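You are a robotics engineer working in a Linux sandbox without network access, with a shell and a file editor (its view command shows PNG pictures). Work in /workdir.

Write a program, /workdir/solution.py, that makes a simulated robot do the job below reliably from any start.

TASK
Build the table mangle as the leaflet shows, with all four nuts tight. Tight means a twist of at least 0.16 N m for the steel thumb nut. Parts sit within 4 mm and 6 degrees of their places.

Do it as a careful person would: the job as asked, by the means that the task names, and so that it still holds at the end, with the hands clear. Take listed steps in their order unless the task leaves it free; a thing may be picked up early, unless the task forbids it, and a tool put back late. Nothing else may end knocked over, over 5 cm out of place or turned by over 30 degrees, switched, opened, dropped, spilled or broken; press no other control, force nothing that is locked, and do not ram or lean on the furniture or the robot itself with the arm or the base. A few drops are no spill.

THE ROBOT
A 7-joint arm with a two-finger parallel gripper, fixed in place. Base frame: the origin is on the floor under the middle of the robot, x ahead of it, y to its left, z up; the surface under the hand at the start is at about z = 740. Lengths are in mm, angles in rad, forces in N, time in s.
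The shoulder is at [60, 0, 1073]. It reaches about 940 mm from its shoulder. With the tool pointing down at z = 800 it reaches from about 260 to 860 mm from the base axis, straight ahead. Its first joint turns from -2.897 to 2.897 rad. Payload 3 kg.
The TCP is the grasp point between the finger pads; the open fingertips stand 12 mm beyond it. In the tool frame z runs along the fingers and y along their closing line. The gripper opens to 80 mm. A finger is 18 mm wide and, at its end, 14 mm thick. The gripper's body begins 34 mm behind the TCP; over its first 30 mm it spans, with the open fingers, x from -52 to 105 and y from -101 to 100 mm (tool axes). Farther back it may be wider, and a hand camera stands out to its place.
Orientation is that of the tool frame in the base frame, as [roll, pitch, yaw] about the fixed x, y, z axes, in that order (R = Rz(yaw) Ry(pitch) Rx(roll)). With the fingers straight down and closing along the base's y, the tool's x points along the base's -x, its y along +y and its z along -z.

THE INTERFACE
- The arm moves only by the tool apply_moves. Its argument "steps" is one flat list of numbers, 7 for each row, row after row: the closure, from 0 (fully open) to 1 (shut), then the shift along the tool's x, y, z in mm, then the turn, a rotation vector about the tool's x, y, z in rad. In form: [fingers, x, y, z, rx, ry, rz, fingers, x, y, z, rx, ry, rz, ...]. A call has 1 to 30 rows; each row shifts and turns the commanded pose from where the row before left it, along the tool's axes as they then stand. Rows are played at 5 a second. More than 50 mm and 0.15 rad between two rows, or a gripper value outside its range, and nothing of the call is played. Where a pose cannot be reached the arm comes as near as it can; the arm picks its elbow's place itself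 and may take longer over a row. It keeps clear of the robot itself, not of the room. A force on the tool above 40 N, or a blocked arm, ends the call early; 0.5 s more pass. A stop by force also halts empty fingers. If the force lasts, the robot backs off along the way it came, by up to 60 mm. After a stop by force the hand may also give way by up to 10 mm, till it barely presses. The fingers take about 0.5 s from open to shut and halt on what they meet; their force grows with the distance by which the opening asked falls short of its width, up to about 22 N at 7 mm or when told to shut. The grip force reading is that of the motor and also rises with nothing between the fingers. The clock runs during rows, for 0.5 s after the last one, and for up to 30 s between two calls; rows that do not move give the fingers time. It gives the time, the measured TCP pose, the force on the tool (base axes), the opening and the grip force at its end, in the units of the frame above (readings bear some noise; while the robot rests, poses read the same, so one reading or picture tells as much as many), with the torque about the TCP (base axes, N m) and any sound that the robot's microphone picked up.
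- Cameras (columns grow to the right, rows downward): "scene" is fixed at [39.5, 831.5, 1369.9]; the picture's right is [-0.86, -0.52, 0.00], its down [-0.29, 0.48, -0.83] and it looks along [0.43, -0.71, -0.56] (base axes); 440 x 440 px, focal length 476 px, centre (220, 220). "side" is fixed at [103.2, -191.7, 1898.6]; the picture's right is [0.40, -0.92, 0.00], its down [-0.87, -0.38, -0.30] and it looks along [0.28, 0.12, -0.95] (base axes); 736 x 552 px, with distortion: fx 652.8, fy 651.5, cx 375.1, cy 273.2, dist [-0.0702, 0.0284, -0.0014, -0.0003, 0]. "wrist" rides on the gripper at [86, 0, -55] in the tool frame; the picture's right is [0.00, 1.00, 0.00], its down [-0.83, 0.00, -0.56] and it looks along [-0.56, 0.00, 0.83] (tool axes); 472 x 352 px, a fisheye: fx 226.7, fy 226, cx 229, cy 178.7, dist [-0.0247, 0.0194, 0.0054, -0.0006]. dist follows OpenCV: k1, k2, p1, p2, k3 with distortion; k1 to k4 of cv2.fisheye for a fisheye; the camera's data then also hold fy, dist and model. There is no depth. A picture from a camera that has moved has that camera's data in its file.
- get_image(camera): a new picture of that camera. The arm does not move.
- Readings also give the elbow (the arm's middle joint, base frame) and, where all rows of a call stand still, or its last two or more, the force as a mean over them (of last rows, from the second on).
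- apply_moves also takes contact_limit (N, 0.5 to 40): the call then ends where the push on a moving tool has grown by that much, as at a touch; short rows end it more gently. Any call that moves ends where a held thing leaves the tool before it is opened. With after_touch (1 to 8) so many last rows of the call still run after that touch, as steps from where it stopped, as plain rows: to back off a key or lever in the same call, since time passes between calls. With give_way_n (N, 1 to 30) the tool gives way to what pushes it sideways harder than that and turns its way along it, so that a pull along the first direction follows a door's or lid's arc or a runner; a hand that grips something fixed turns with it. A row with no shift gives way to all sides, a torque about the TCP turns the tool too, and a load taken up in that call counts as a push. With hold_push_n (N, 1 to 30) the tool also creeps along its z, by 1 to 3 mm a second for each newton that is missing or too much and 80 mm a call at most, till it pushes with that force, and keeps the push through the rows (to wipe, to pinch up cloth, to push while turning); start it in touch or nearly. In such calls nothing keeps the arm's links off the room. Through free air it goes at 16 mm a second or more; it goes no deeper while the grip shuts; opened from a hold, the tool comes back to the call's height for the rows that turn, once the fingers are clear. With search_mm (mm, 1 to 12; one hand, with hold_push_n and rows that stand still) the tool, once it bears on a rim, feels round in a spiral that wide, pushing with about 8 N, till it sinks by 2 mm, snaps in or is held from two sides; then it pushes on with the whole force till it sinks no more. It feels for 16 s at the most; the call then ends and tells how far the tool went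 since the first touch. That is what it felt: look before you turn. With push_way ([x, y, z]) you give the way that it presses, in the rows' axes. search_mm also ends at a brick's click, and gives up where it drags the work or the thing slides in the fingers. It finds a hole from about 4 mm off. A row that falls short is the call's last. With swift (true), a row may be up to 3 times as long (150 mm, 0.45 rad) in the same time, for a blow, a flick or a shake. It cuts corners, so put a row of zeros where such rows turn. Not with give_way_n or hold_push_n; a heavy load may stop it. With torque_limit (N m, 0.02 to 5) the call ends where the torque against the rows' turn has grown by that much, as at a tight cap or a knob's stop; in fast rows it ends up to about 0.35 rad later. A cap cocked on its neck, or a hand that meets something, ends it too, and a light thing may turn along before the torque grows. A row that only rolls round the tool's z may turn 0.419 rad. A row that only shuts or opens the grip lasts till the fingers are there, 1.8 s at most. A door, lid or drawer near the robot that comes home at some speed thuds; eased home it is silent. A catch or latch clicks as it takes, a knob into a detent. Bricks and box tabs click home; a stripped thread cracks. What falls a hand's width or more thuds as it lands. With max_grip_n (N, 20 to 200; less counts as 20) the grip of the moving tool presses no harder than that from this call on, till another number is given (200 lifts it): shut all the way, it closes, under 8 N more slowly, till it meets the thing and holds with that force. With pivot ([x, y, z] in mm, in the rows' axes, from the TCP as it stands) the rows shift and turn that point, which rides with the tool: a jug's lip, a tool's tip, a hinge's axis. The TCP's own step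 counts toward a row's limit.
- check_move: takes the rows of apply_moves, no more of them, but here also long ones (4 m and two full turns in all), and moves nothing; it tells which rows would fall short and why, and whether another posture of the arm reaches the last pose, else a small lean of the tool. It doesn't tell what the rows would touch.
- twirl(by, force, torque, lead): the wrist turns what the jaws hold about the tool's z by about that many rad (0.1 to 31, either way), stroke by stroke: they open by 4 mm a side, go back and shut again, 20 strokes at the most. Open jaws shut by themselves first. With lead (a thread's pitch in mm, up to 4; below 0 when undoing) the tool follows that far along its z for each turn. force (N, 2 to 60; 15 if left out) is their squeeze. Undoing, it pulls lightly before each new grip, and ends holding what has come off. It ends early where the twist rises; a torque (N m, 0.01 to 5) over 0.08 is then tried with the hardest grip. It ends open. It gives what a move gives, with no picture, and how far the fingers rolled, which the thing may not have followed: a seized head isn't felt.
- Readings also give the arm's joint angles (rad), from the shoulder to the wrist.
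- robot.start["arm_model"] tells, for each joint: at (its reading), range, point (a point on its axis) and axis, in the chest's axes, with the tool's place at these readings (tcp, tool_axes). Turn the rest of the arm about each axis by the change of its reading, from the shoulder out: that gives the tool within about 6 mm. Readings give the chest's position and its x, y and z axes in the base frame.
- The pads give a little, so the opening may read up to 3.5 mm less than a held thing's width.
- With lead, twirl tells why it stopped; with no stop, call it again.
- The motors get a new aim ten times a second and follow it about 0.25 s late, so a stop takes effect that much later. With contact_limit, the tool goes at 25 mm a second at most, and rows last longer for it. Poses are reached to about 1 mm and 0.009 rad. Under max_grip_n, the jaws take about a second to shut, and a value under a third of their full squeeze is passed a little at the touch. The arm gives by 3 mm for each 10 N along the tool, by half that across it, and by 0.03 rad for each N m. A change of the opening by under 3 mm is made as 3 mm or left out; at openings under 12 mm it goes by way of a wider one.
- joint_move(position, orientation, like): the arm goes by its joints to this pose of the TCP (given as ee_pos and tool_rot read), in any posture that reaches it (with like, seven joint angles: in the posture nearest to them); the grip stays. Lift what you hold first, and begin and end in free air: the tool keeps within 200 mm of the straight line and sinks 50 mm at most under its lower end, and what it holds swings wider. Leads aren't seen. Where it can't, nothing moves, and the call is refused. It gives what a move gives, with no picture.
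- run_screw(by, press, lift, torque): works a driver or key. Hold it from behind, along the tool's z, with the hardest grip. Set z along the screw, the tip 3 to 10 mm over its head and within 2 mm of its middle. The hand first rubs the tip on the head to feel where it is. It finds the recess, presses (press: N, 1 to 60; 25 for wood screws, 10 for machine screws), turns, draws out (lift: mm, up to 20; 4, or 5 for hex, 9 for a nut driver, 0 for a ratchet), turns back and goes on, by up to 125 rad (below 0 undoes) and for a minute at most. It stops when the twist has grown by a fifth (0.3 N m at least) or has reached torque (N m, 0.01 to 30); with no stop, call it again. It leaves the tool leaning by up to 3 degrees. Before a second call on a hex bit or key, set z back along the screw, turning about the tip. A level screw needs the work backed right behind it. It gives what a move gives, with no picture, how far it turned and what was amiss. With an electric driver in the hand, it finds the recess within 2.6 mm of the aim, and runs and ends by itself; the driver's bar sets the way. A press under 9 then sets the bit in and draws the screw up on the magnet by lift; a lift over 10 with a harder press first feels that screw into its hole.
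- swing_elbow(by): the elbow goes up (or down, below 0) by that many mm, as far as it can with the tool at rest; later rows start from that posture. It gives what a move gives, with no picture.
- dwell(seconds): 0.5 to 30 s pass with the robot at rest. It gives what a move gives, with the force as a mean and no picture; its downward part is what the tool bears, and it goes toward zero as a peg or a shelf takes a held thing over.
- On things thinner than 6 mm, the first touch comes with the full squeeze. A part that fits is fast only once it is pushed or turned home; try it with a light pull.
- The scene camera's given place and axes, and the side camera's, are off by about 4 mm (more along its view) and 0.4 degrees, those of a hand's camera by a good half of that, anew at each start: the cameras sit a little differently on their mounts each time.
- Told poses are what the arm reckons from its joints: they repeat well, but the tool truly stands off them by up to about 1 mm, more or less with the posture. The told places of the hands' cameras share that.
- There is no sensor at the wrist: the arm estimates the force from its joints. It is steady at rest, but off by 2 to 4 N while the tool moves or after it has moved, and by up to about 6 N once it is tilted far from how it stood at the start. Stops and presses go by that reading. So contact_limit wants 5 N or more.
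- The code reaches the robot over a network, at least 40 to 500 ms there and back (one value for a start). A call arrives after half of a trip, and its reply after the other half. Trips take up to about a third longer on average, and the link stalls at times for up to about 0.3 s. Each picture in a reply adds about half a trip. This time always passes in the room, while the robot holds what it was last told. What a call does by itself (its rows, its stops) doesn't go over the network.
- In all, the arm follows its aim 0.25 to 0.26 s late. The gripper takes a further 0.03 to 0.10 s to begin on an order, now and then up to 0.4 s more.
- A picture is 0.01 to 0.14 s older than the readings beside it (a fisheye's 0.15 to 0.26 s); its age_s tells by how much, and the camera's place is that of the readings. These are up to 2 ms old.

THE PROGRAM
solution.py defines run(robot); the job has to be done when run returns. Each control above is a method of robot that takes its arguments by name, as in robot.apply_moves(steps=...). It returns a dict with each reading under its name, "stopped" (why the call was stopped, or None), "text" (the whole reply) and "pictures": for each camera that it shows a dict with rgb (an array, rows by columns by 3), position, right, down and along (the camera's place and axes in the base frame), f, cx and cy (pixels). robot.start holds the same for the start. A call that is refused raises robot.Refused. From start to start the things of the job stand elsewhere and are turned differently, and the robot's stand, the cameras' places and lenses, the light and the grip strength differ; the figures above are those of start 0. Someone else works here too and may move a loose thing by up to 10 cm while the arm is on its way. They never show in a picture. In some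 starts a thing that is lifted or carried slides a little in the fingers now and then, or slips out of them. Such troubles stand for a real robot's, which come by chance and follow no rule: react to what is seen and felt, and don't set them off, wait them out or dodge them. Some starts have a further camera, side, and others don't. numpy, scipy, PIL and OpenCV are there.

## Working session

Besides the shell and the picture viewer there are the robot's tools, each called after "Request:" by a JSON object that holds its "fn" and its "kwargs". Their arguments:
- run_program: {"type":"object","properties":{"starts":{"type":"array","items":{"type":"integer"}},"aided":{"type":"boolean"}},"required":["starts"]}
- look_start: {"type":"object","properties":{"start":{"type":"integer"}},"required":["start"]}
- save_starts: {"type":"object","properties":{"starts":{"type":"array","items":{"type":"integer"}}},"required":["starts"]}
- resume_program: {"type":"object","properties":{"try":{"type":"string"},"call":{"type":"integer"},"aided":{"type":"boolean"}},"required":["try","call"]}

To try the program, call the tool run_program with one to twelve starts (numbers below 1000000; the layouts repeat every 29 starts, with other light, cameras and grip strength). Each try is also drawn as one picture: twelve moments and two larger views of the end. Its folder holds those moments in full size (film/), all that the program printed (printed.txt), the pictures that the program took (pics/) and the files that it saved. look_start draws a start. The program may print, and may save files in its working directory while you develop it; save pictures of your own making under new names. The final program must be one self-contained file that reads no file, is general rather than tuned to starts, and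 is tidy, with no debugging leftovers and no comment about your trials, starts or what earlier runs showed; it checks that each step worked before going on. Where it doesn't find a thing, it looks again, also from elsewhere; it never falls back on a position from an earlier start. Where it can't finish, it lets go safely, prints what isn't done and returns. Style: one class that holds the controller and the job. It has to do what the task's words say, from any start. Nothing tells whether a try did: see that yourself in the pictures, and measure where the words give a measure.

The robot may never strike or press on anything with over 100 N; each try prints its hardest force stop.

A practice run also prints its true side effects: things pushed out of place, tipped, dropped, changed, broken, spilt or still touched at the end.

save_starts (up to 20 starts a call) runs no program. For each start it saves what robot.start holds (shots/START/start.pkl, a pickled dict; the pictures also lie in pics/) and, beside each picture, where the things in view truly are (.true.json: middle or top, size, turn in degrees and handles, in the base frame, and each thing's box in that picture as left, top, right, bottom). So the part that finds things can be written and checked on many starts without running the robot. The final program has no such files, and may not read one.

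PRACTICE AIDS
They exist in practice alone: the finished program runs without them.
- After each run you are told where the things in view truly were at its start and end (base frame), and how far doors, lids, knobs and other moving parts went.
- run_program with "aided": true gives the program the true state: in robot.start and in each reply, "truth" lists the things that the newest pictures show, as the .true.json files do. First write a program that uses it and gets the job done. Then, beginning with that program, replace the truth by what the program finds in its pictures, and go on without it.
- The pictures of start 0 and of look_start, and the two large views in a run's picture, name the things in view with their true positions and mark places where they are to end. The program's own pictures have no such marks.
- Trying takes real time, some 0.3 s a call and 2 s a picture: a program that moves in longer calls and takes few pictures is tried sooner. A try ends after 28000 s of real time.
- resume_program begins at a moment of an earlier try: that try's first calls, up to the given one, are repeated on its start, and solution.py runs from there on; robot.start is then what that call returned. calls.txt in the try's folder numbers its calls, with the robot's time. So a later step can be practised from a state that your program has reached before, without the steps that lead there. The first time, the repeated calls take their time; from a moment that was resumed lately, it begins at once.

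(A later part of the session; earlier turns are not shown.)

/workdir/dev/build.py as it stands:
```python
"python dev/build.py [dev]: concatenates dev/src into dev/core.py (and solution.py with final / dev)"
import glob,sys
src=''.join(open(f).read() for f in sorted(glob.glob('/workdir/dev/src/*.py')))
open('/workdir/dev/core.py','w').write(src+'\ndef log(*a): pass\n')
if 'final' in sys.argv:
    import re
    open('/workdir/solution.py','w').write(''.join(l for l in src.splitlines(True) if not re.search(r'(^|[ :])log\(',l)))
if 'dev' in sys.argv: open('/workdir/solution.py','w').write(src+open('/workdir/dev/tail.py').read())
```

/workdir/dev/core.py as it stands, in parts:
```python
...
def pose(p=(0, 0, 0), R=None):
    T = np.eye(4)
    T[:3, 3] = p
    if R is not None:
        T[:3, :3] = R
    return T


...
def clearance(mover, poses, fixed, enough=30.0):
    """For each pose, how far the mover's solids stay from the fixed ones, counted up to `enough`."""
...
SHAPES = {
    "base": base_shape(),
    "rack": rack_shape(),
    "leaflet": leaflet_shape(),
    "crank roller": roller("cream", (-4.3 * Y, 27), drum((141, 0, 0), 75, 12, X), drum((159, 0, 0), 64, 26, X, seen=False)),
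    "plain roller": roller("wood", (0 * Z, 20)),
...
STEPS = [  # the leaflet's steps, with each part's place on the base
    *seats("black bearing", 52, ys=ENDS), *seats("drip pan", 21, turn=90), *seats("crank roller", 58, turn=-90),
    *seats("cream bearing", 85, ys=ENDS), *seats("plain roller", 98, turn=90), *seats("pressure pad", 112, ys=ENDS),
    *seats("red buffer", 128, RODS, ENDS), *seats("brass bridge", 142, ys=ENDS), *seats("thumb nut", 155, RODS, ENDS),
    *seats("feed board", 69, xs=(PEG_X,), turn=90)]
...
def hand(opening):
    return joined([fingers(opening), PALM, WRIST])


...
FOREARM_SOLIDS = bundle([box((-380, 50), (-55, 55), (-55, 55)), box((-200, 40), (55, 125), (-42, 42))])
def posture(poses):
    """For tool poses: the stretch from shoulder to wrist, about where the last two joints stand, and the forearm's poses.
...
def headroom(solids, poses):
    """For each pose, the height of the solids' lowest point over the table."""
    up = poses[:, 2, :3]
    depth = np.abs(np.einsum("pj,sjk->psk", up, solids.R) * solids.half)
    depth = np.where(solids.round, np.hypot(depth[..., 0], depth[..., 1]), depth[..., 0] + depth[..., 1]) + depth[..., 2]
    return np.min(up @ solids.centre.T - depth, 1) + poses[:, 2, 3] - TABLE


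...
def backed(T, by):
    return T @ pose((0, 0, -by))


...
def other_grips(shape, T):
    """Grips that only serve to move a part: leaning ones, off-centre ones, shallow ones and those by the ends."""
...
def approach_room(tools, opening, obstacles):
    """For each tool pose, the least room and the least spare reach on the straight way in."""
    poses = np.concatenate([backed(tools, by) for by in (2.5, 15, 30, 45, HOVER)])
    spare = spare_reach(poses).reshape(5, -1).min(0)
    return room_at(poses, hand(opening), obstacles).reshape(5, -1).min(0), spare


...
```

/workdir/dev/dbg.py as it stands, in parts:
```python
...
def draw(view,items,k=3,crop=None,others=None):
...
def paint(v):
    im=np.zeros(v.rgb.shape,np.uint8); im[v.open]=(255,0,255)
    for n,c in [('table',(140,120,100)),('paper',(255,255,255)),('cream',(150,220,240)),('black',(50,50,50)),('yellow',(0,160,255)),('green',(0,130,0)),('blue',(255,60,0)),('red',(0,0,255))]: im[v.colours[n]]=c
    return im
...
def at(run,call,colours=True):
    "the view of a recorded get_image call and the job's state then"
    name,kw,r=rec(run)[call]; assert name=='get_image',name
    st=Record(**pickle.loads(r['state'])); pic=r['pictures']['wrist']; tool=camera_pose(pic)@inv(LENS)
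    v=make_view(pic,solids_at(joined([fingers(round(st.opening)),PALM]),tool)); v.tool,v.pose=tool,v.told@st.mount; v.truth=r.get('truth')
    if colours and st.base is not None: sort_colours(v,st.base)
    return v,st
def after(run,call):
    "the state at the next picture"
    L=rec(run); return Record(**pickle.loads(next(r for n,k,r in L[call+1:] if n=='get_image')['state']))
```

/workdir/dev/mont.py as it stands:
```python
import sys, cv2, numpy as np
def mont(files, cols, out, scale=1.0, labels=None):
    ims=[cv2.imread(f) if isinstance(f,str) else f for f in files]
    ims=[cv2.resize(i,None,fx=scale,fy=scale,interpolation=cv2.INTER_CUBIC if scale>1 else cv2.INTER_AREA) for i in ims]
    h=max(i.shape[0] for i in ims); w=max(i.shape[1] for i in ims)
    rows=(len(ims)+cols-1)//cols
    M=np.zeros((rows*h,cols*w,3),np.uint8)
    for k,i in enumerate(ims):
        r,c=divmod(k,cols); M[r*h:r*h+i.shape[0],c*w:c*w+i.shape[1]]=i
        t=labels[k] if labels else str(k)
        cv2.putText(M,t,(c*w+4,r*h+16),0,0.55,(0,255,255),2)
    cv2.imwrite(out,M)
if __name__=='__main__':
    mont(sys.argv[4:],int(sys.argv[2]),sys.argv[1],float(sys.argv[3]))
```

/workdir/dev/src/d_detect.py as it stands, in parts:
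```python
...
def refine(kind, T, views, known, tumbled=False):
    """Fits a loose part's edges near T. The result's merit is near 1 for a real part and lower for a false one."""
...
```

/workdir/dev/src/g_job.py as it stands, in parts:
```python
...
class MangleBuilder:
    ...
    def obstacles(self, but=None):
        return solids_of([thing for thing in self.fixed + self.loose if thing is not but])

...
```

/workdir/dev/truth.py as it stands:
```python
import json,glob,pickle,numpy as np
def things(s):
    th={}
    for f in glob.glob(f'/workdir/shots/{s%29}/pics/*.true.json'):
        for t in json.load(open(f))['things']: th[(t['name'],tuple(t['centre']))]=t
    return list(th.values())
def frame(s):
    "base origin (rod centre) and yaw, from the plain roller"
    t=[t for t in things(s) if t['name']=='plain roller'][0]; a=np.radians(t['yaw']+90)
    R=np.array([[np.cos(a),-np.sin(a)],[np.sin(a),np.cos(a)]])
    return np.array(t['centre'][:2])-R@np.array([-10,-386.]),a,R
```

```bash
cd /workdir; cat dev/lg.sh; dev/lg.sh 033_start445 660 700 | cut -c1-200 | head -50; echo; dev/lg.sh 033_start450 625 660 | cut -c1-200 | head -50
```

```text
#!/bin/bash
# lg.sh run from to [all]: log lines between two call numbers
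awk -v a=${2:-0} -v b=${3:-99999} '{n=substr($1,2)+0} ($1~/^\[/&&n>=a&&n<=b)||$1~/^(Gave|Not|Trace|File|[A-Za-z]*Error)/' runs/$1/log.txt | { if [ -z "$4" ]; then grep -v "play [0-9]* {[^}]*} None [^h]*$"; else cat; fi; } | sed -e "s/stopped in row/row/; s/the force on the tool changed by as much as was asked; the commanded pose now lies on the row's line, as far along as the tool got/TOUCH/; s/; the commanded pose is now the measured one//; s/(the readings are from after the stop)//; s/{'contact_limit': \([0-9]*\)}/L\1/; s/  */ /g; s/\[ /[/g" | cut -c1-170
[662] play 6 L8 row 6: TOUCH [461.1 469.6 908.3] [0.3 0.4 0.2] 23.6 [-0.1, -0.5, 0.7]
[663] twirl None [461.1 469. 904.7] 37.8 ['fingers rolled: 18.675']
[664] twirl None [460.7 469.2 901.7] 37.8 ['fingers rolled: 15.708']
[665] twirl the twist at the wrist rose to the torque asked for [461.1 468.8 900.7] 37.7 ['fingers rolled: 3.211']
[665] nut height 1.0633487994620054
[670] seat 0.75 first 0.75 rest 0.43 n62 [0.2 -0.2 1.6] 0.8 deg match 0.4
[670] STEP 18 thumb nut clock 1692.9
[670] CLEAR thumb nut 0 False
[670] SETBACK the thumb nut cannot be taken up
[677] found thumb nut 1.19 False [841.9 411.7 748. ] [0. 0. 1.]
[677] SETBACK the thumb nut cannot be taken up
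[684] found thumb nut 1.20 False [842. 411.9 748. ] [0. 0. 1.]
[684] SETBACK the thumb nut cannot be taken up
[691] found thumb nut 1.19 False [842. 412. 747.8] [0. 0. 1.]
[691] SETBACK the thumb nut cannot be taken up
[698] found thumb nut 1.19 False [841.8 411.6 748. ] [0. 0. 1.]
[698] SETBACK the thumb nut cannot be taken up
Gave up: the thumb nut cannot be taken up.
Not built in: thumb nut, feed board

[625] hold 0.67 n51 [0. 0.1 -0.2] [0. 0. -0.]
[625] slid 0.67 n51 [0. 0.1 -0.2] [0. 0. 0.]
[625] base 0.74 n101 [0.2 -0.1 -0.1]
[628] play 6 L8 row 6: TOUCH [515.8 218.8 909.5] [-0.3 0.1 0.3] 23.6 [-1.3, -1.6, 1.8]
[629] twirl None [515.4 217.9 906.8] 37.8 ['fingers rolled: 17.628']
[630] twirl None [515.6 218. 904.7] 37.6 ['fingers rolled: 15.708']
[631] twirl the twist at the wrist rose to the torque asked for [515.3 218.8 904.1] 37.6 ['fingers rolled: 4.224']
[631] nut height 3.388907591843463
[636] seat 0.75 first 0.75 rest 0.51 n60 [0.1 -0.2 1.6] 0.3 deg match 0.4
[636] STEP 18 thumb nut clock 1703.8
[636] CLEAR thumb nut 0 False
[636] SETBACK the thumb nut cannot be taken up
[643] found thumb nut 1.07 False [422.7 214.6 748. ] [0. 0. 1.]
[643] SETBACK the thumb nut cannot be taken up
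[650] found thumb nut 1.07 False [422.7 214.5 748. ] [0. 0. 1.]
[650] SETBACK the thumb nut cannot be taken up
[657] found thumb nut 1.08 False [422.8 214.7 748. ] [0. 0. 1.]
[657] SETBACK the thumb nut cannot be taken up
Gave up: the thumb nut cannot be taken up.
Not built in: thumb nut, feed board
```

```bash
cd /workdir; for r in 445 450; do grep -E "thumb nut|CLEAR|calibrated|LAY" runs/033_start$r/log.txt | head -30 | cut -c1-170; echo; done; cat dev/t69.py | head -60
```

```text
[30] calibrated 9 0.753288555556539 [350.7 495.2 739.9] 89.65826047811312 [ 0.9 -2.3  2. ] [-0.1 -0.   0.1]
[54] found thumb nut 1.21 False [823.4 365.6 747.8] [0. 0. 1.]
[54] found thumb nut 1.21 False [841.9 411.1 747.8] [0. 0. 1.]
[54] found thumb nut 1.13 False [599.2 281.2 747.8] [0. 0. 1.]
[54] found thumb nut 1.03 False [859.7 275.5 748. ] [0. 0. 1.]
[54] CLEAR pressure pad 6 False
[60] CLEAR red buffer 8 True
[60] CLEAR red buffer 134 True
[60] CLEAR red buffer 141 True
[60] CLEAR thumb nut 26 True
[60] CLEAR thumb nut 0 False
[60] CLEAR thumb nut 36 True
[60] CLEAR pressure pad 15 True
[83] CLEAR thumb nut 0 False
[109] CLEAR thumb nut 0 False
[159] CLEAR thumb nut 0 False
[187] CLEAR thumb nut 0 False
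[213] CLEAR thumb nut 0 False
[237] CLEAR thumb nut 0 False
[267] CLEAR thumb nut 0 False
[291] CLEAR thumb nut 0 False
[304] LAY pressure pad [ 90.  200.    7.1] [0. 0. 1.]
[349] CLEAR thumb nut 0 False
[379] CLEAR thumb nut 0 False
[392] LAY red buffer [ 30.  200.    8.9] [0. 0. 1.]
[420] CLEAR thumb nut 0 False
[433] LAY red buffer [-210.   180.     8.9] [0. 0. 1.]
[460] CLEAR thumb nut 0 False
[473] LAY red buffer [-190.   280.     8.9] [0. 0. 1.]
[502] CLEAR thumb nut 0 False

[30] calibrated 9 0.7384468161612081 [456.2 314.8 739.8] 44.93074110571999 [-0.8 -2.3 -0.8] [-0.1  0.4  0.1]
[57] found thumb nut 1.23 False [583.  170.5 747.9] [0. 0. 1.]
[57] found thumb nut 1.08 False [644.6 334.2 748.1] [0. 0. 1.]
[57] found thumb nut 1.15 False [599.4 -77.4 747.9] [0. 0. 1.]
[57] found thumb nut 1.15 False [422.7 214.5 747.8] [0. 0. 1.]
[57] CLEAR pressure pad 28 True
[57] CLEAR thumb nut 5 True
[57] CLEAR thumb nut 58 True
[57] CLEAR thumb nut 0 False
[57] TAKE thumb nut [-94.5 -47.4   8. ] w 25.7 40 lean 0 cost 3.2
[62] gone thumb nut [-0.9] [0.8]
[62] SETBACK the thumb nut is not where it was
[323] LAY pressure pad [210.  380.    7.2] [0. 0. 1.]
[491] found thumb nut 0.80 False [422.7 213.  747.9] [0. 0. 1.]
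[504] LAY brass bridge [150.  -20.    5.2] [0. 0. 1.]
[529] STEP 15 thumb nut clock 1031.4
[529] CLEAR thumb nut 0 False
[529] TAKE thumb nut [-175.7 -378.9    8.1] w 25.7 40 lean 0 cost 0.0
[554] STEP 16 thumb nut clock 1236.6
[554] CLEAR thumb nut 0 False
[554] TAKE thumb nut [ -12.1 -191.8    8.1] w 25.7 40 lean 37 cost 6.3
[567] LAY thumb nut [-110.  -240.     8.2] [0. 0. 1.]
[571] TAKE thumb nut [-110.  -240.     8.2] w 25.7 40 lean 0 cost 0.0
[594] STEP 17 thumb nut clock 1469.1
[594] CLEAR thumb nut 0 False
[594] TAKE thumb nut [ 147.1 -119.4    8.3] w 25.7 40 lean 15 cost 3.1
[607] LAY thumb nut [ 170.  -120.     8.2] [0. 0. 1.]
[613] TAKE thumb nut [ 170.  -120.     8.2] w 25.7 40 lean 0 cost 0.0
[636] STEP 18 thumb nut clock 1703.8
[636] CLEAR thumb nut 0 False

from dbg import *
def job(st):
    j=MangleBuilder.__new__(MangleBuilder); vars(j).update(vars(st)); j.left=list(STEPS[sum(t.kind not in('base','leaflet','rack') for t in st.fixed):]); return j
for run,calls,where in (('031_start434',(60,200,640,650),(22,-189)),('031_start430',(60,165,193),(5,-188))):
  for c in calls:
    j=job(after(run,c)); sh=SHAPES['thumb nut']
    nut=min([t for t in j.loose if t.kind=='thumb nut'],key=lambda t:np.linalg.norm((inv(j.base)@t.pose)[:2,3]-where))
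    if np.linalg.norm((inv(j.base)@nut.pose)[:2,3]-where)>10:
        nut=Record(kind='thumb nut',pose=j.base@pose((*where,8)),tried=[]); j.loose.append(nut)
    G=other_grips(sh,nut.pose); ob=j.obstacles(nut); T=np.array([g.tool for g in G])
    room,spare=approach_room(T,33,ob); o=np.argsort(-np.where(spare>4,room,-99))[:6]
    print(run,c,len(j.fixed),(inv(j.base)@nut.pose)[:3,3],len(G),'usable',len(usable_grips(G,ob)))
    for i in o:
        t=inv(j.base)@T[i]; print('   room %.1f spare %.0f'%(room[i],spare[i]),'z',t[:3,2],'x',t[:3,0],'hand %.1f'%clearance(hand(33),np.array([backed(T[i],b) for b in (2.5,15,30,45,60)]),ob).min())
```

```bash
cd /workdir; ls runs/033_start445 runs/033_start445/film | head -40; dev/lg.sh 033_start463 55 275 | cut -c1-170 | grep -v "hold\|slid\|base 0" | head -90
```

```text
runs/033_start445:
calls.txt
film
film.png
log.txt
pics
printed.txt
rec.pkl
solution.py

runs/033_start445/film:
00_0s.png
01_35s.png
02_117s.png
03_171s.png
04_270s.png
05_382s.png
06_589s.png
07_812s.png
08_1001s.png
09_1186s.png
10_1588s.png
11_1827s.png
[63] unwound [0.1 -0.2 0. 2.3 0. 1. -0. ] [-0.2 -0.1 0.1] None
[81] found cream bearing 0.90 False [572.4 -454. 760.2] [0. 0. 1.]
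[105] STEP 0 black bearing clock 157.6
[105] CLEAR pressure pad 44 True
[105] CLEAR brass bridge 6 True
[105] CLEAR cream bearing 45 True
[105] CLEAR thumb nut 34 True
[105] CLEAR thumb nut 49 True
[105] CLEAR thumb nut 0 False
[105] CLEAR cream bearing 67 True
[105] TAKE black bearing [71.6 313.3 12.6] w 24.0 38 lean 0 cost 0.1
[110] hover 1.23 0.89 [0.2 -0.3 0.2]
[124] let go at 22.045310328307664
[132] seat 0.78 first 0.78 rest 0.39 n104 [0.5 -0.8 0.9] 0.4 deg match 0.7
[132] STEP 1 black bearing clock 211.8
[132] CLEAR thumb nut 0 False
[132] TAKE crank roller [-9.4 -276.6 44.4] w 40.0 54 lean 15 cost 1.5
[137] hover 1.23 0.90 [0. 0.6 0.3]
[149] LAY crank roller [10. 280. 59.9] [-0.2 0. 1. ]
[153] TAKE thumb nut [23.6 -189.1 8.2] w 25.7 40 lean 15 cost 4.0
[158] hover 0.99 0.71 [0.6 0.8 0. ]
[168] LAY thumb nut [-70. -200. 7.9] [0. 0. 1.]
[172] TAKE black bearing [-40.7 462.2 12.7] w 24.0 38 lean 0 cost 0.2
[177] hover 1.01 0.77 [0.2 0.2 -0.1]
[181] play 10 L12 row 2: TOUCH [719.2 -66.9 793.8] [-0.1 -0.9 30. ] 39.0 [-3.7, 0.8, 0.8]
[181] SETBACK the fingers met something at the black bearing
[182] TAKE black bearing [-40.6 462.5 12.7] w 24.0 38 lean 0 cost 0.6
[186] hover 0.97 0.79 [0.2 0.5 -0.3]
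[190] play 10 L12 row 3: TOUCH [719.4 -66.2 793.2] [-0.2 -0.7 33.7] 38.6 [-4.4, -0.2, 4.7]
[190] SETBACK the fingers met something at the black bearing
[191] TAKE black bearing [-40.8 463. 12.3] w 24.0 38 lean 0 cost 1.5
[195] gone red buffer [-0.4] [0.8]
[195] hover 0.97 0.71 [-0.3 0. -0.1]
[198] play 2 {} row 2: the force on the tool passed its limit at 47 N [732.1 -55.9 806.1] [3.4 0.2 13.7] 38.6 [-5.7, 0.0, 7.0]
[198] SETBACK row 2: the force on the tool passed its limit at 47 N 
[199] TAKE black bearing [-41. 462.8 12.3] w 24.0 38 lean 0 cost 1.5
[203] hover 1.02 0.78 [0.1 0.1 -0. ]
[206] play 2 {} row 2: the force on the tool passed its limit at 48 N [714.1 -77.8 805.7] [4.1 -3.1 13.4] 38.6 [-1.0, 1.6, 5.8]
[206] SETBACK row 2: the force on the tool passed its limit at 48 N 
[207] TAKE black bearing [-41. 462.9 12.3] w 24.0 38 lean 0 cost 2.2
[211] hover 1.06 0.78 [-0.1 -0.3 0.3]
[214] play 2 {} row 2: the force on the tool passed its limit at 47 N [740.5 -47.2 806.5] [3.6 1.1 13.9] 38.2 [-5.7, 0.6, 5.9]
[214] SETBACK row 2: the force on the tool passed its limit at 47 N 
[215] TAKE black bearing [-40.8 462.7 12.5] w 24.0 38 lean 0 cost 2.3
[219] hover 0.97 0.77 [-0.1 0.7 0.2]
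[222] play 2 {} row 2: the force on the tool passed its limit at 45 N [704.8 -83.2 804. ] [3.4 -1.1 11.2] 38.2 [-0.8, 0.3, 2.3]
[222] SETBACK row 2: the force on the tool passed its limit at 45 N 
[223] TAKE black bearing [-41.4 463.1 12.7] w 76.0 80 lean 0 cost 3.8
[228] hover 1.06 0.84 [-0.4 -0.6 -0.1]
[238] LAY black bearing [-50. 460. 13.2] [0. 0. 1.]
[242] play 11 L10 row 8: TOUCH [714.3 -56.9 766.6] [3.4 3.1 12.9] 76.0 [-0.6, 3.6, -0.2]
[244] TAKE black bearing [-50. 460. 11.9] w 24.0 38 lean 0 cost 0.1
[249] hover 1.01 0.85 [5.4 1.9 0.3]
[263] let go at 23.547735274589172
[265] play 10 L12 row 7: the force on the tool passed its limit at 40 N [343.2 -500.4 831.3] [0. -0.7 10.3] 23.8 [0.4, 2.3, -1.0]
[265] setback in install
[265] SETBACK row 7: the force on the tool passed its limit at 40 N 
[269] LAY black bearing [130. -180. 11.9] [0. 0. 1.]
[275] TAKE black bearing [130. -180. 11.9] w 24.0 38 lean 0 cost 0.5
```

View /workdir/runs/033_start463/film.png

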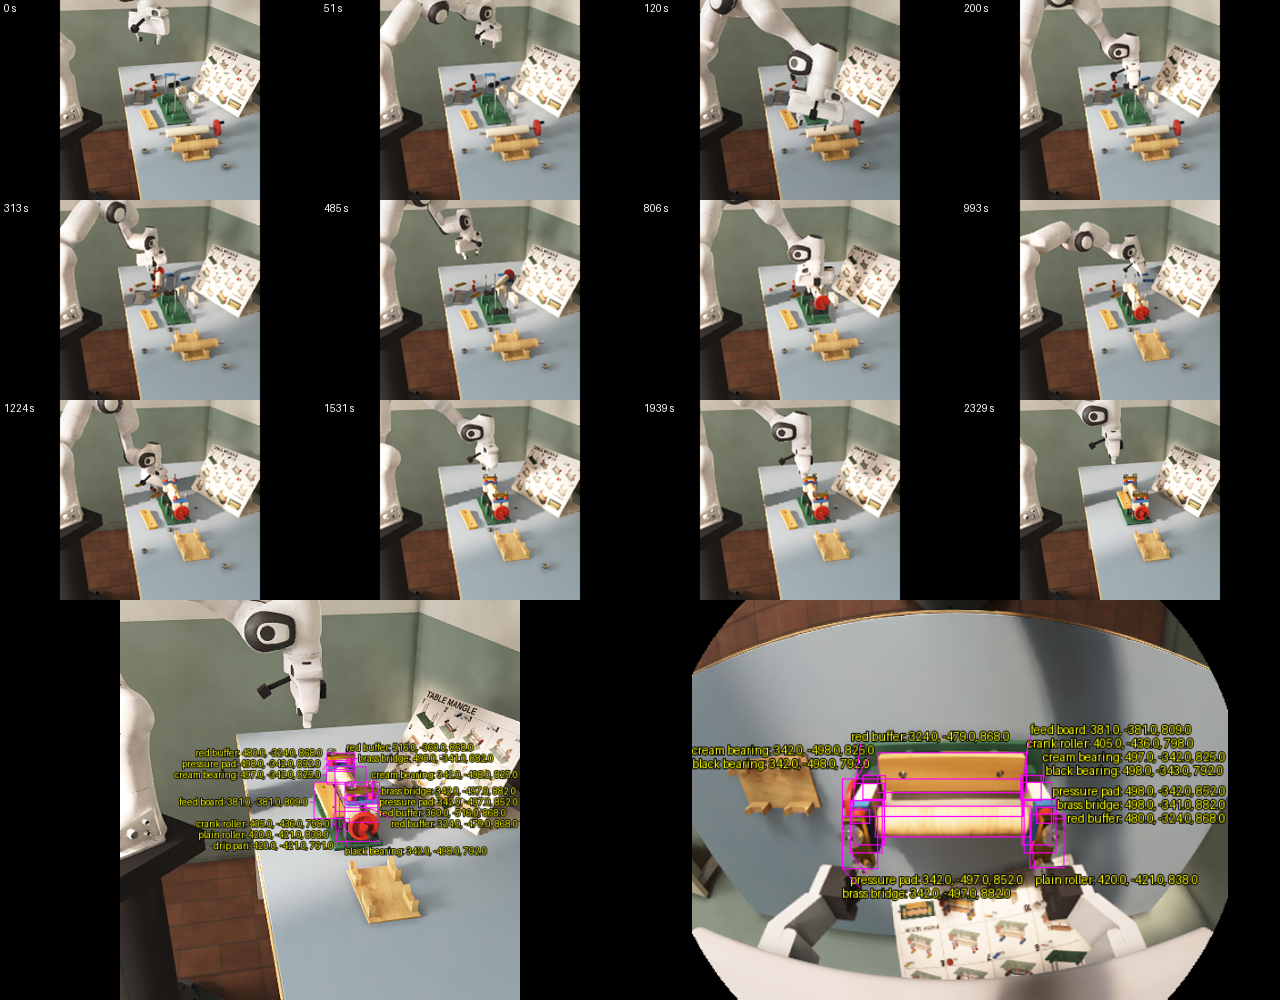

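```bash
cd /workdir; dev/lg.sh 033_start463 0 105 | cut -c1-170 | head -70; cat dev/dbg.py
```

```text
[3] base namespace(pose=array([[0.7, 0.7, 0. , 416.8],
 [-0.7, 0.7, 0. , -419.9],
 [0. , 0. , 1. , 740. ],
 [0. , 0. , 0. , 1. ]]), score=np.float64(0.680425442873126), count=np.float64(240.42931672017073), mount=None)
[30] calibrated 9 0.7412294167157083 [420.6 -421.3 740.1] -45.070629171999514 [0.3 2.1 1.7] [-0.1 0.1 0.2]
[30] leaflet (np.float64(0.8433022918191583), array([236.9, 53.1, -0.1]))
[54] found crank roller 1.20 False [218.2 -610. 784.5] [0. 0. 1.]
[54] found plain roller 1.23 False [140.3 -687.7 784. ] [-0. 0. 1.]
[54] found feed board 1.33 False [255.6 -368.1 746.9] [0. 0. 1.]
[54] found pressure pad 1.32 False [826.9 -255.8 747.5] [0. 0. 1.]
[54] found pressure pad 1.32 False [833.8 -130.6 747.5] [0. 0. 1.]
[54] found brass bridge 1.34 False [510.7 -240.6 744.8] [0. 0. 1.]
[54] found brass bridge 1.29 False [583.6 -64.5 745. ] [0. 0. 1.]
[54] found red buffer 1.30 False [557.5 -195.8 748.9] [0. 0. 1.]
[54] found red buffer 1.21 False [599.6 -158.4 748.6] [0. 0. 1.]
[54] found red buffer 1.13 False [662.8 -126. 748.8] [0. 0. 1.]
[54] found red buffer 1.03 False [480.4 -67.3 748.8] [0. 0. 1.]
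[54] found cream bearing 1.15 False [626.5 -341.5 760.3] [0. 0. 1.]
[54] found black bearing 1.27 False [692.9 -250.8 752.7] [0. -0. 1.]
[54] found black bearing 1.16 False [719.1 -66.1 752.9] [0. -0. 1.]
[54] found thumb nut 1.22 False [128.2 -827.5 747.9] [0. 0. 1.]
[54] found thumb nut 1.15 False [500.5 -507.7 748.2] [0. 0. 1.]
[54] found thumb nut 1.20 False [303.4 -571.6 748.3] [0. 0. 1.]
[54] found thumb nut 1.12 False [30.6 -512.3 747.7] [0. 0. 1.]
[63] unwound [0.1 -0.2 0. 2.3 0. 1. -0. ] [-0.2 -0.1 0.1] None
[81] found cream bearing 0.90 False [572.4 -454. 760.2] [0. 0. 1.]
[105] STEP 0 black bearing clock 157.6
[105] CLEAR pressure pad 44 True
[105] CLEAR brass bridge 6 True
[105] CLEAR cream bearing 45 True
[105] CLEAR thumb nut 34 True
[105] CLEAR thumb nut 49 True
[105] CLEAR thumb nut 0 False
[105] CLEAR cream bearing 67 True
[105] TAKE black bearing [71.6 313.3 12.6] w 24.0 38 lean 0 cost 0.1
import sys,pickle,glob,json,time; sys.path.insert(0,'/workdir/dev')
import os; os.system('python /workdir/dev/build.py')
from core import *
import core
from mont import mont
np.set_printoptions(suppress=True, precision=2, linewidth=180)
NOM=pose((86,0,-55),np.array([[0,1,0],[-.8266,0,-.5628],[-.5628,0,.8266]]).T)
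def hand_of(tool,w): return solids_at(joined([fingers(round(w)),PALM]),tool)
def wview(pic,w=80):
    v=make_view(pic); v.tool=v.told@inv(NOM); v.hand=hand_of(v.tool,w); return v
def draw(view,items,k=3,crop=None,others=None):
    im=cv2.resize(np.clip(view.rgb,0,255).astype(np.uint8)[...,::-1],None,fx=k,fy=k,interpolation=cv2.INTER_CUBIC); allp=[]
    for shape,T in items:
        s=visible_edges(shape,T,view,others)
        if not len(s.points): continue
        off,st=nearest_edges(s,1.5); allp.append(s.pixels)
        for p,o,g in zip(s.pixels,off,st):
            cv2.circle(im,tuple(np.rint(((p+.5)*k-.5)*8).astype(int)),8,(0,255,0) if g>.3 and abs(o)<.8 else (255,0,255),-1,cv2.LINE_AA,3)
    if crop and allp:
        c=(np.concatenate(allp).min(0)+np.concatenate(allp).max(0))/2; x,y=np.clip(c-crop/2,0,np.array(view.rgb.shape[1::-1])-crop).astype(int)*k
        im=im[y:y+crop*k,x:x+crop*k]
    return im
def tpose(t):
    n=t['name']; yaw=t['yaw']+(0 if n in('drip pan','feed board') else 90)
    T=pose(t['centre'],rot(Z*yaw*DEG))
    return T@pose((-22,0,0)) if n=='crank roller' else T
def six(T): return np.r_[T[:3,3],rotvec(T[:3,:3])/DEG]
import truth as TR
def load(run):
    "views (with truth) of a recorded run"
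    log=pickle.load(open(run+'/rec.pkl','rb')); V=[]; w=80
    for name,kw,r in log:
        w=r.get('gripper_width',w)
        if name=='get_image' and kw['camera']=='wrist':
            v=wview(r['pictures']['wrist'],w); v.truth=r.get('truth'); V.append(v)
    return log,V
def true_base(s):
    o,a,R=TR.frame(s); return pose((*o,740),rot(Z*a))
def dims(make,p0,items,iters=3,prior=1.0):
    "items: list of (views, T, spread, others); joint linear solve for dims with per-item pose free"
    p=np.array(p0,float)
    for it in range(iters):
        sh=make(p); alts=[make(p+0.02*e) for e in np.eye(len(p))]; H=np.eye(len(p))/prior**2; g=(p0-p)/prior**2; sc=[]
        for item in items:
            views,T,spread,others=item
            r=fit(sh,T,views,spread,others=others); T=item[1]=r.pose; sc.append(r.score); Js=[];Ks=[];os_=[];ws=[]
            for v in views:
                s=visible_edges(sh,T,v,others)
                if len(s.points)<5: continue
                off,st=nearest_edges(s,2.0); J=[]
                for a in alts:
                    q=visible_edges(a,T,v,others)
                    i=np.linalg.norm(s.points[:,None]-q.points,axis=2).argmin(1); d=((q.pixels[i]-s.pixels)*s.normal).sum(1)/0.02
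                    J.append(np.where(np.abs(d)<8,d,0))
                K=[((project(v,moved(pose(T[:3,3]+e[:3],rot(e[3:])@T[:3,:3]),s.points))-s.pixels)*s.normal).sum(1)/0.01 for e in np.diag(spread)*0.01]
                Js.append(np.array(J).T); Ks.append(np.array(K).T); os_.append(off); ws.append(s.weight*st/(1+(off/1.0)**2)**2)
            if not Js: continue
            J,K,o,w=map(np.concatenate,(Js,Ks,os_,ws)); A=np.linalg.inv(K.T*w@K+np.eye(6)); B=J.T*w@K
            H+=J.T*w@J-B@A@B.T; g+=J.T@(w*o)-B@A@(K.T@(w*o))
        p=p+np.linalg.solve(H,g); print(p,'score %.3f'%np.mean(sc))
    return p
def calibrated():
    "all survey runs, calibrated: list of (start, views, base pose, log)"
    out=[]
    for r in sorted(glob.glob('/workdir/runs/016*'))+['/workdir/runs/015_start201']:
        s=int(r.split('start')[1]); log,V=load(r); B=true_base(s)
        f=fit(SHAPES['base'],B,[v for v in V[:16] if np.linalg.norm(v.tool[:2,3]-B[:2,3])<140],(3,3,.5,0,0,.01),search=6,mount=np.eye(4))
        for v in V: v.pose=v.told@f.mount
        out.append((s,V,f.pose,log))
    return out
def paint(v):
    im=np.zeros(v.rgb.shape,np.uint8); im[v.open]=(255,0,255)
    for n,c in [('table',(140,120,100)),('paper',(255,255,255)),('cream',(150,220,240)),('black',(50,50,50)),('yellow',(0,160,255)),('green',(0,130,0)),('blue',(255,60,0)),('red',(0,0,255))]: im[v.colours[n]]=c
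    return im
def bgr(v): return np.clip(v.rgb,0,255).astype(np.uint8)[...,::-1].copy()
_REC={}
def rec(run):
    if run not in _REC: _REC[run]=pickle.load(open('/workdir/runs/%s/rec.pkl'%run,'rb'))
    return _REC[run]
def at(run,call,colours=True):
    "the view of a recorded get_image call and the job's state then"
    name,kw,r=rec(run)[call]; assert name=='get_image',name
    st=Record(**pickle.loads(r['state'])); pic=r['pictures']['wrist']; tool=camera_pose(pic)@inv(LENS)
    v=make_view(pic,solids_at(joined([fingers(round(st.opening)),PALM]),tool)); v.tool,v.pose=tool,v.told@st.mount; v.truth=r.get('truth')
    if colours and st.base is not None: sort_colours(v,st.base)
    return v,st
def after(run,call):
    "the state at the next picture"
    L=rec(run); return Record(**pickle.loads(next(r for n,k,r in L[call+1:] if n=='get_image')['state']))
```

```bash
cd /workdir; cat > dev/t74.py <<'EOF'
from dbg import *
def job(st):
    j=MangleBuilder.__new__(MangleBuilder); vars(j).update(vars(st)); j.left=list(STEPS[sum(t.kind not in('base','leaflet','rack') for t in st.fixed):]); return j
j=job(after('033_start445',660)); sh=SHAPES['thumb nut']
nut=[t for t in j.loose if t.kind=='thumb nut'][0]
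G=other_grips(sh,nut.pose); ob=j.obstacles(nut); T=np.array([g.tool for g in G])
room,spare=approach_room(T,33,ob); o=np.argsort(-spare)[:8]
print(nut.pose[:3,3],len(G))
for i in o:
    P=np.array([backed(T[i],b) for b in (2.5,60)]); a=posture(P)
    print('room %.1f spare %.0f'%(room[i],spare[i]),'z',T[i][:3,2],'x',T[i][:3,0],'stretch',a.stretch,'pitch',a.pitch,'roll',a.roll,'hand %.1f'%clearance(hand(33),P,ob).min(), 'fore', headroom(FOREARM_SOLIDS,a.forearm))
v,st=at('033_start450',62)
nut=min([t for t in st.loose if t.kind=='thumb nut'],key=lambda t:np.linalg.norm(t.pose[:2,3]-(422,214)))
im=draw(v,[(sh,nut.pose)],2); cv2.imwrite('/tmp/a.png',np.hstack([im,cv2.resize(paint(v),None,fx=2,fy=2,interpolation=0)]))
others=[o for o in st.fixed+st.loose if o is not nut]
r=refine('thumb nut',nut.pose,[v],others); print(r.score,r.merit,r.count,r.pose[:3,3]-nut.pose[:3,3])
EOF
python dev/t74.py; cat dev/src/d_detect.py
```

```text
[841.89 411.12 747.79] 336
room -3.6 spare 3 z [ 0.61  0.38 -0.69] x [0.59 0.37 0.72] stretch [711.36 663.64] pitch [ 0.1  -0.12] roll [-3.43 -2.87] hand -3.6 fore [18.15 55.7  91.87 86.12  5.74 92.18]
room 2.4 spare 2 z [ 0.66  0.3  -0.69] x [0.63 0.29 0.72] stretch [711.3  662.17] pitch [ 0.09 -0.12] roll [-2.91 -3.36] hand 2.4 fore [ 18.73  57.81  48.32 126.64  42.33  62.35]
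room 4.9 spare 0 z [ 0.71  0.12 -0.69] x [0.69 0.11 0.72] stretch [713.55 667.62] pitch [0.27 0.2 ] roll [-2.2  -1.79] hand 9.4 fore [  8.04  68.78  23.59  63.78  46.92 127.04]
room 10.6 spare -2 z [ 0.55  0.25 -0.8 ] x [0.73 0.33 0.6 ] stretch [716.14 671.09] pitch [0.34 0.15] roll [-3.01 -2.96] hand 10.6 fore [ 54.44  98.81  47.93 125.93  29.97 110.42]
room -4.6 spare -2 z [ 0.72  0.02 -0.69] x [0.69 0.02 0.72] stretch [716.18 674.47] pitch [0.4  0.33] roll [-2.03 -1.73] hand 5.8 fore [ 11.64  69.9   22.44  61.49  36.64 110.51]
room 3.8 spare -2 z [ 0.51  0.32 -0.8 ] x [0.68 0.42 0.6 ] stretch [716.2  671.27] pitch [0.35 0.15] roll [-3.3  -3.36] hand 3.8 fore [ 53.84  98.21  55.13 155.83  33.85  86.85]
room -10.0 spare -3 z [ 0.42  0.58 -0.69] x [0.4  0.56 0.72] stretch [716.53 675.25] pitch [0.42 0.34] roll [2.02 1.72] hand -10.0 fore [ 42.26 104.21  84.53 152.66  23.81  69.22]
room 15.0 spare -3 z [ 0.58  0.17 -0.8 ] x [0.76 0.23 0.6 ] stretch [717.21 673.82] pitch [0.39 0.2 ] roll [-2.75 -2.61] hand 15.0 fore [ 51.62  94.04  47.86  94.1   32.19 110.38]
0.5989642670958195 0.0423654409780147 53.617473145486386 [-0.52 -0.08 -0.  ]


# ---------------------------------------------------------------- finding things

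REAL = 0.8  # the least merit of a part that counts as seen


def tints(rgb):
    """Red and blue against green, and the brightness, all as logarithms."""
    r, g, b = np.moveaxis(np.log(rgb + 6), -1, 0)
    return np.stack([r - g, b - g, g], -1)


def is_green(view):
    red, blue, _ = np.moveaxis(tints(view.rgb), -1, 0)
    return (red + blue < -0.42) & (red < -0.2) & (blue < -0.08)


def search_patch(views, masks, size, lay, seeds):
    """Finds a rectangle that the masks show. It is laid by `lay` at an (x, y, heading) near one of the seeds."""
    grid = np.array(list(itertools.product(np.linspace(-1, 1, 9), repeat=2)))
    inner, border = grid * (np.array(size) / 2 - 8), grid[np.abs(grid).max(1) == 1] * (np.array(size) / 2 + 12)
    points = moved(lay, np.pad(np.r_[inner, border], ((0, 0), (0, 1))))
    sign = np.r_[np.full(len(inner), 1 / len(inner)), np.full(len(border), -0.7 / len(border))]
    draws = np.random.default_rng(0)
    for width in (40, 20, 10, 5, 2):
        world = points @ np.swapaxes(rot(np.outer(seeds[:, 2], Z)), 1, 2) + (seeds * (1, 1, 0))[:, None]
        pixels = [project(view, world) for view in views]
        merit = sum(sample(mask.astype(np.float32), p) * in_frame(view, p) for view, mask, p in zip(views, masks, pixels)) @ sign
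        best = seeds[np.argsort(-merit)[:12]]
        seeds = np.r_[best, np.repeat(best, 40, 0) + draws.normal(0, width, (40 * len(best), 3)) * (1, 1, 0.005)]
    return pose((*best[0, :2], TABLE), rot(Z * best[0, 2])), merit.max()


def find_base(views):
    """Roughly where the green base stands, its pegs toward the robot, or None."""
    masks, draws = [is_green(view) for view in views], np.random.default_rng(0)
    points = np.concatenate([on_level(view, np.argwhere(mask)[:, ::-1], TABLE + PLATE) for view, mask in zip(views, masks)])
    points = points[np.abs(np.linalg.norm((points - SHOULDER)[:, :2], axis=1) - 550) < 350]
    if len(points) < 100:
        return None
    seeds = np.c_[draws.choice(points, 2000)[:, :2], draws.uniform(0, np.pi, 2000)]
    T, merit = search_patch(views, masks, (124, 300), pose((0, 0, TABLE + PLATE)), seeds)
    T = T @ HALF_TURNS[int(T[:3, 0] @ (T[:3, 3] - SHOULDER) < 0)]
    return T @ pose((14, 0, 0)) if merit > 0.4 else None


def fit_mount(base, mount, views):
    """Fits the base and the camera's mount together, from several starts lest the fit catch on wrong edges."""
    best, draws = Record(pose=base, mount=mount, score=-1), np.random.default_rng(0)
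    for scatter in (0, 0, 3, 3, 3, 3, 3, 3, 3, 3):
        noise = draws.normal(0, scatter, (2, 3))
        result = fit(SHAPES["base"], shifted(best.pose, noise[0] * (1, 1, 0)), views, (3, 3, 0.5, 0, 0, 0.01), search=6,
                     mount=best.mount @ pose(noise[1]))
        if result.score > best.score + 0.01:
            best = result
    return best


def find_leaflet(views, base):
    """The pose of the leaflet, which stands behind the base, or None."""
    draws = np.random.default_rng(0)
    points = moved(base, draws.uniform((80, -400, 0), (400, 400, 0), (1500, 3)))
    seeds = np.c_[points[:, :2], heading(base) + draws.uniform(-0.6, 0.6, 1500)]
    lay = pose((0, 0, TABLE), LEAFLET_LEAN) @ pose((LEAFLET[0] / 2, 0, 0))
    T, _ = search_patch(views, [view.colours["paper"] for view in views], LEAFLET, lay, seeds)
    result = fit(SHAPES["leaflet"], T, views, (10, 10, 0, 0, 0, 0.03), search=12)
    return result if result.score > 0.4 else None


def covered(view, solids, grow):
    """The pixels whose rays meet any of the solids."""
    height, width = view.rgb.shape[:2]
    eye, ways = view.pose[:3, 3], view.fan @ view.pose[:3, :3].T
    distance = np.linalg.norm(solids.centre - eye, axis=1)
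    cone = np.arcsin(np.minimum((np.linalg.norm(solids.half, axis=1) + 2 * grow) / distance, 1))
    mask = (ways @ unit(solids.centre - eye).T > np.where(cone < 1.5, np.cos(cone), -1)).any(2)
    mask[mask] = hidden(solids, eye, eye + 2000 * ways[mask], grow)
    return cv2.resize(mask.astype(np.uint8), (width, height), interpolation=cv2.INTER_NEAREST) > 0


def sort_colours(view, base):
    """Adds to the view a mask for each colour, judged against the table top round each pixel."""
    height, width = view.rgb.shape[:2]
    grid = np.stack(np.meshgrid(np.arange(width), np.arange(height)), -1)
    view.fan = rays(view, grid[::2, ::2] + 0.5) @ view.pose[:3, :3]
    view.open = in_frame(view, grid, 1) & (view.hand is None or ~covered(view, view.hand, 1.5))
    ground = moved(inv(base), on_level(view, grid, TABLE))
    tint = tints(view.rgb)
    greyish = view.open & (np.abs(tint[..., :2] - (-0.1, 0.02)) < (0.16, 0.17)).all(2) & (tint[..., 2] > 4)
    near = greyish & (np.abs(ground[..., :2]) < (230, 600)).all(2)
    usual = np.median(tint[near if near.sum() > 500 else view.open], 0)
    table = usual
    for size in (20, 8):
        like = (view.open & (np.abs(tint - table) < (0.06, 0.08, 0.45)).all(2)).astype(np.float32)[..., None]
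        sums = cv2.GaussianBlur(np.concatenate([tint * like, like], 2)[::4, ::4], (0, 0), size / 2)
        sums = cv2.resize(sums, (width, height))
        table = (sums[..., :3] + 0.02 * table) / (sums[..., 3:] + 0.02)
    red, blue, light = np.moveaxis(tint - table, -1, 0)
    warm = red - blue
    view.colours = {name: mask & view.open for name, mask in {
        "table": (np.abs(red) < 0.07) & (np.abs(blue) < 0.1) & (light > -0.6) & (light < 0.2),
        "red": (red > 0.45) & (blue > -0.45),
        "blue": (blue - red > 0.4) & (blue > 0.15),
        "green": (red + blue < -0.35) & (red < -0.17) & (blue < -0.08),
        "yellow": (blue < -0.34) & (red > 0.08) & (red < 0.62),
        "black": (light < -0.72) & (red > -0.13) & (red < 0.3) & (np.abs(blue) < 0.25),
        "cream": (warm > 0.15) & (blue > -0.45) & (red > 0.02) & (red < 0.3) & (light > -0.55),
        "paper": (red > 0.02) & (red < 0.3) & (blue > -0.3) & (light > 0.1),
    }.items()}
    view.colours["wood"] = view.colours["yellow"] | view.colours["cream"]
    view.colours["steel"] = view.open & ~np.any([view.colours[c] for c in ("table", "red", "blue", "green", "yellow")], 0)
    top = cv2.morphologyEx(view.colours["table"].astype(np.uint8), cv2.MORPH_OPEN, np.ones((9, 9)))
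    if top.any():
        cv2.fillConvexPoly(top, cv2.convexHull(cv2.findNonZero(top)), 1)
    view.over_table, view.shades = (top > 0) | (np.abs(ground[..., :2]) < (130, 200)).all(2), {}
    return view


def solids_of(things):
    return joined([solids_at(SHAPES[thing.kind].solids, thing.pose) for thing in things])


def evidence(view, colour, known):
    """+1 where the view shows the colour and no known thing accounts for it, -1 where it shows open ground, else 0."""
    shown, blank = view.colours[colour], ~view.open
    for thing in known:
        key = thing.kind, thing.pose.tobytes()
        if key not in view.shades:
            view.shades[key] = covered(view, solids_of([thing]), 6 if thing.kind == "leaflet" else 2)
        alike = thing.kind in ("leaflet", "crank roller") or thing.kind != "base" and colour in (
            SHAPES[thing.kind].colour, "steel", "cream", "black", "wood", "yellow")
        blank = blank | view.shades[key] & (alike | ~shown)
    return np.where(blank, 0, np.where(shown, 1, -1)).astype(np.float32)


def outline_match(shape, poses, views, images, margin=3.0):
    """For each pose: how well its outline bounds the evidence, from -2 to 1, and how many whole views that rests on."""
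    total, sighted = np.zeros((2, len(poses)))
    body = shape.body @ np.swapaxes(poses[:, :3, :3], 1, 2) + poses[:, None, :3, 3]
    if shape is SHAPES["thumb nut"]:  # only what faces up differs from the table that it mirrors
        body[..., 2] = np.maximum(body[..., 2], (poses[:, 2, 3] + np.outer(poses[:, 2, 2], shape.body[:, 2]).max(1))[:, None])
    for view, image in zip(views, images):
        which = np.flatnonzero(np.linalg.norm((project(view, poses[:, :3, 3]) - view.centre) / view.focal, axis=1) < 1.15)
        if not len(which):
            continue
        corners = body[which] - view.pose[:3, 3]
        sight = unit(corners.mean(1))
        right = unit(np.cross(view.pose[:3, 1], sight))
        flat = corners @ np.stack([right, np.cross(sight, right), sight], -1)
        outermost = np.argmax(flat[..., :2] / np.maximum(flat[..., 2:], 1) @ ring(12)[:, :2].T, axis=1)
        polygon = np.take_along_axis(corners, outermost[..., None], 1)
        side = np.roll(polygon, -1, 1) - polygon
        out = np.cross(side, sight[:, None])
        length = np.linalg.norm(out, axis=2)[..., None]
        points = (polygon + view.pose[:3, 3])[:, :, None] + side[:, :, None] * np.array([[0.17], [0.5], [0.83]])
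        inner, outer = (project(view, points + depth * unit(out)[:, :, None]) for depth in (-margin, margin))
        inner, outer = (sample(image, p) * in_frame(view, p, 0) for p in (inner, outer))
        share = length / (3 * length.sum(1, keepdims=True) + 1e-9)
        total[which] += (share * (inner - np.maximum(outer, 0))).sum((1, 2))
        sighted[which] += (share * np.abs(inner)).sum((1, 2))
    return total / (sighted + 0.15), sighted


def laid(rest, steps):
    """A resting pose shifted and turned by each of the steps."""
    poses = np.tile(rest, (len(steps), 1, 1))
    poses[:, :3, :3] = rot(steps[:, 3:] * Z) @ rot(steps[:, 3:] * (1, 1, 0)) @ rest[:3, :3]
    poses[:, :3, 3] += steps[:, :3]
    return poses


def ranked(shape, rest, steps, views, images, coarseness):
    """The steps in the order of how well they lay the shape on the evidence."""
    match, sighted = outline_match(shape, laid(rest, steps), views, images, 3 + coarseness * 0.55 * (shape.half[1] - 3))
    return steps[np.argsort(-match * (1 - 0.5 / (1 + sighted)))]


def guess_pose(shape, rest, views, images, spot, tumbled):
    """The pose near a spot whose outline best bounds the evidence. A tumbled part may lie higher up and aslant."""
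    draws, (length, width, _) = np.random.default_rng(0), shape.half
    spread = np.array([0.2 * length + 2, 0.3 * width + 2, 8 * tumbled, 0.3 * tumbled, 0.3 * tumbled, 0.6 * width / length])
    steps = np.tile(spot + (0, 0, 12 * tumbled, 0, 0, 0), (600 if tumbled else 160, 1))
    steps[::2, 5] = draws.uniform(0, 2 * np.pi, len(steps) // 2)
    for coarseness in np.geomspace(1.2, 0.15, 9 if tumbled else 6):
        noise = draws.normal(0, coarseness, steps.shape) * spread
        noise[:, :3] = np.einsum("nij,nj->ni", rot(steps[:, 3:] * Z), noise[:, :3])
        best = ranked(shape, rest, np.r_[steps[::10], steps + noise], views, images, min(coarseness, 1))[:8]
        steps = np.repeat(best, 30 if tumbled else 10, 0)
    return laid(rest, best)[0]


def likely_spots(shape, views, images):
    """Distinct places on the table, with headings, where the evidence suggests the shape; the likeliest first."""
    draws, seeds = np.random.default_rng(0), []
    for view, image in zip(views, images):
        fresh = cv2.erode(((image > 0) & view.over_table).astype(np.uint8), np.ones((2, 2)))
        _, labels, stats, _ = cv2.connectedComponentsWithStats(fresh)
        for label in np.flatnonzero(stats[1:, cv2.CC_STAT_AREA] >= 8) + 1:
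            points = on_level(view, draws.choice(np.argwhere(labels == label), 100)[:, ::-1], shape.rests[0][2, 3])
            distance = np.median(np.linalg.norm(points - view.pose[:3, 3], axis=1))
            area = stats[label, cv2.CC_STAT_AREA] * (distance / view.focal[0]) ** 2
            if distance < 650 and area > 0.4 * shape.half[0] * shape.half[1]:
                x, y = np.linalg.eigh(np.cov(points[:, :2].T))[1][:, 1]
                turns = np.arctan2(y, x) + draws.normal(0, 1, 100) * np.resize((0.1, 2), 100)
                slide = draws.uniform(-1, 1, 100) * (shape.half[0] - shape.half[1]) * np.resize((0.2, 0.8, 0.8), 100)
                points = np.where(np.resize((True, False, False), (100, 1)), points.mean(0), points)
                seeds += list(np.c_[points[:, :2] + slide[:, None] * np.c_[np.cos(turns), np.sin(turns)], np.zeros((100, 3)), turns])
    spots = ranked(shape, shape.rests[0], draws.permutation(seeds)[:4000], views, images, 1) if seeds else []
    while len(spots):
        yield spots[0]
        spots = spots[np.linalg.norm(spots[:, :2] - spots[0, :2], axis=1) > 0.4 * shape.half[0] + 12]


def best_views(shape, T, views, others, count=4):
    """The views that show most of a shape, and show it largest."""
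    worth = [visible_edges(shape, T, view, others).weight.sum() / np.linalg.norm(view.pose[:3, 3] - T[:3, 3]) for view in views]
    return [views[i] for i in np.argsort(worth)[::-1][:count] if worth[i] > 0]


def refine(kind, T, views, known, tumbled=False):
    """Fits a loose part's edges near T. The result's merit is near 1 for a real part and lower for a false one."""
    shape, others = SHAPES[kind], solids_of(known)
    lean = 0.06 if tumbled else 0.01 * (shape.form == "roller")
    spread = (3, 3, 2 if lean else 0.5, lean, lean, 2.5 / shape.half[0])
    chosen = best_views(shape, T, views, others)
    mirroring = shape.colour == "steel" and abs(T[2, 2]) < 0.5  # its upright faces pass for table, so its outline misleads
    starts = [T @ turn @ pose(X * off) for turn in [pose(), *shape.lookalikes] for off in (0, -4, 4)] if mirroring else [T]
    result = max((fit(shape, start, chosen, spread, others=others, search=5) for start in starts), key=lambda one: one.score)
    fits = [result] + [fit(shape, result.pose @ turn, chosen, spread, others=others) for turn in shape.lookalikes]
    result = max(fits, key=lambda one: one.count * (one.score - 0.35) + (8 if shape.form == "collar" else 2) * (one is result))
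    match = outline_match(shape, result.pose[None], views, [evidence(view, shape.colour, known) for view in views])[0][0]
    core = moved(result.pose, np.r_[[0 * Z], 0.6 * shape.hull])
    buried = inside(solids_of([thing for thing in known if thing.kind != "drip pan"]), core).any()
    result.merit = result.score * result.count / (result.count + 15) + 0.5 * match - buried
    if mirroring and result.score > 0.55 and result.count > 75 and match > -0.2 and not buried:
        result.merit = max(result.merit, REAL + 0.05 * result.score)
    result.tumbled = tumbled
    return result


def identify(kind, spot, views, known, images, tumbled):
    """The best fit of a part near a spot among the ways it may lie, or None. A tie goes to the upright one."""
    shape, fits = SHAPES[kind], []
    for rest in shape.rests:
        T = guess_pose(shape, rest, views, images, spot, tumbled)
        if outline_match(shape, T[None], views, images)[0][0] > 0.3:
            fits += [refine(kind, pose(T[:3, 3], rot(Z * turn) @ T[:3, :3]), views, known, tumbled)
                     for turn in (0, np.pi)[:1 + (kind == "crank roller")]]
    return max(fits, key=lambda result: result.merit + 0.08 * (result.pose[2, 2] > 0.9), default=None)


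def find_part(kind, views, known, tumbled=False):
    """The likeliest part of this kind that the views show besides the known things, the base first among them, or None."""
    images = [evidence(view, SHAPES[kind].colour, known) for view in views]
    best, base = Record(merit=REAL, pose=None), solids_of(known[:1])
    spots = (spot for spot in likely_spots(SHAPES[kind], views, images)
             if tumbled or not inside(base, np.array([[*spot[:2], TABLE + PLATE / 2]]))[0])
    for spot in itertools.islice(spots, 8):
        result = identify(kind, spot, views, known, images, tumbled)
        if result is not None and result.merit > best.merit:
            best = result
        if best.merit > REAL + 0.25:
            break
    return None if best.pose is None else best
```

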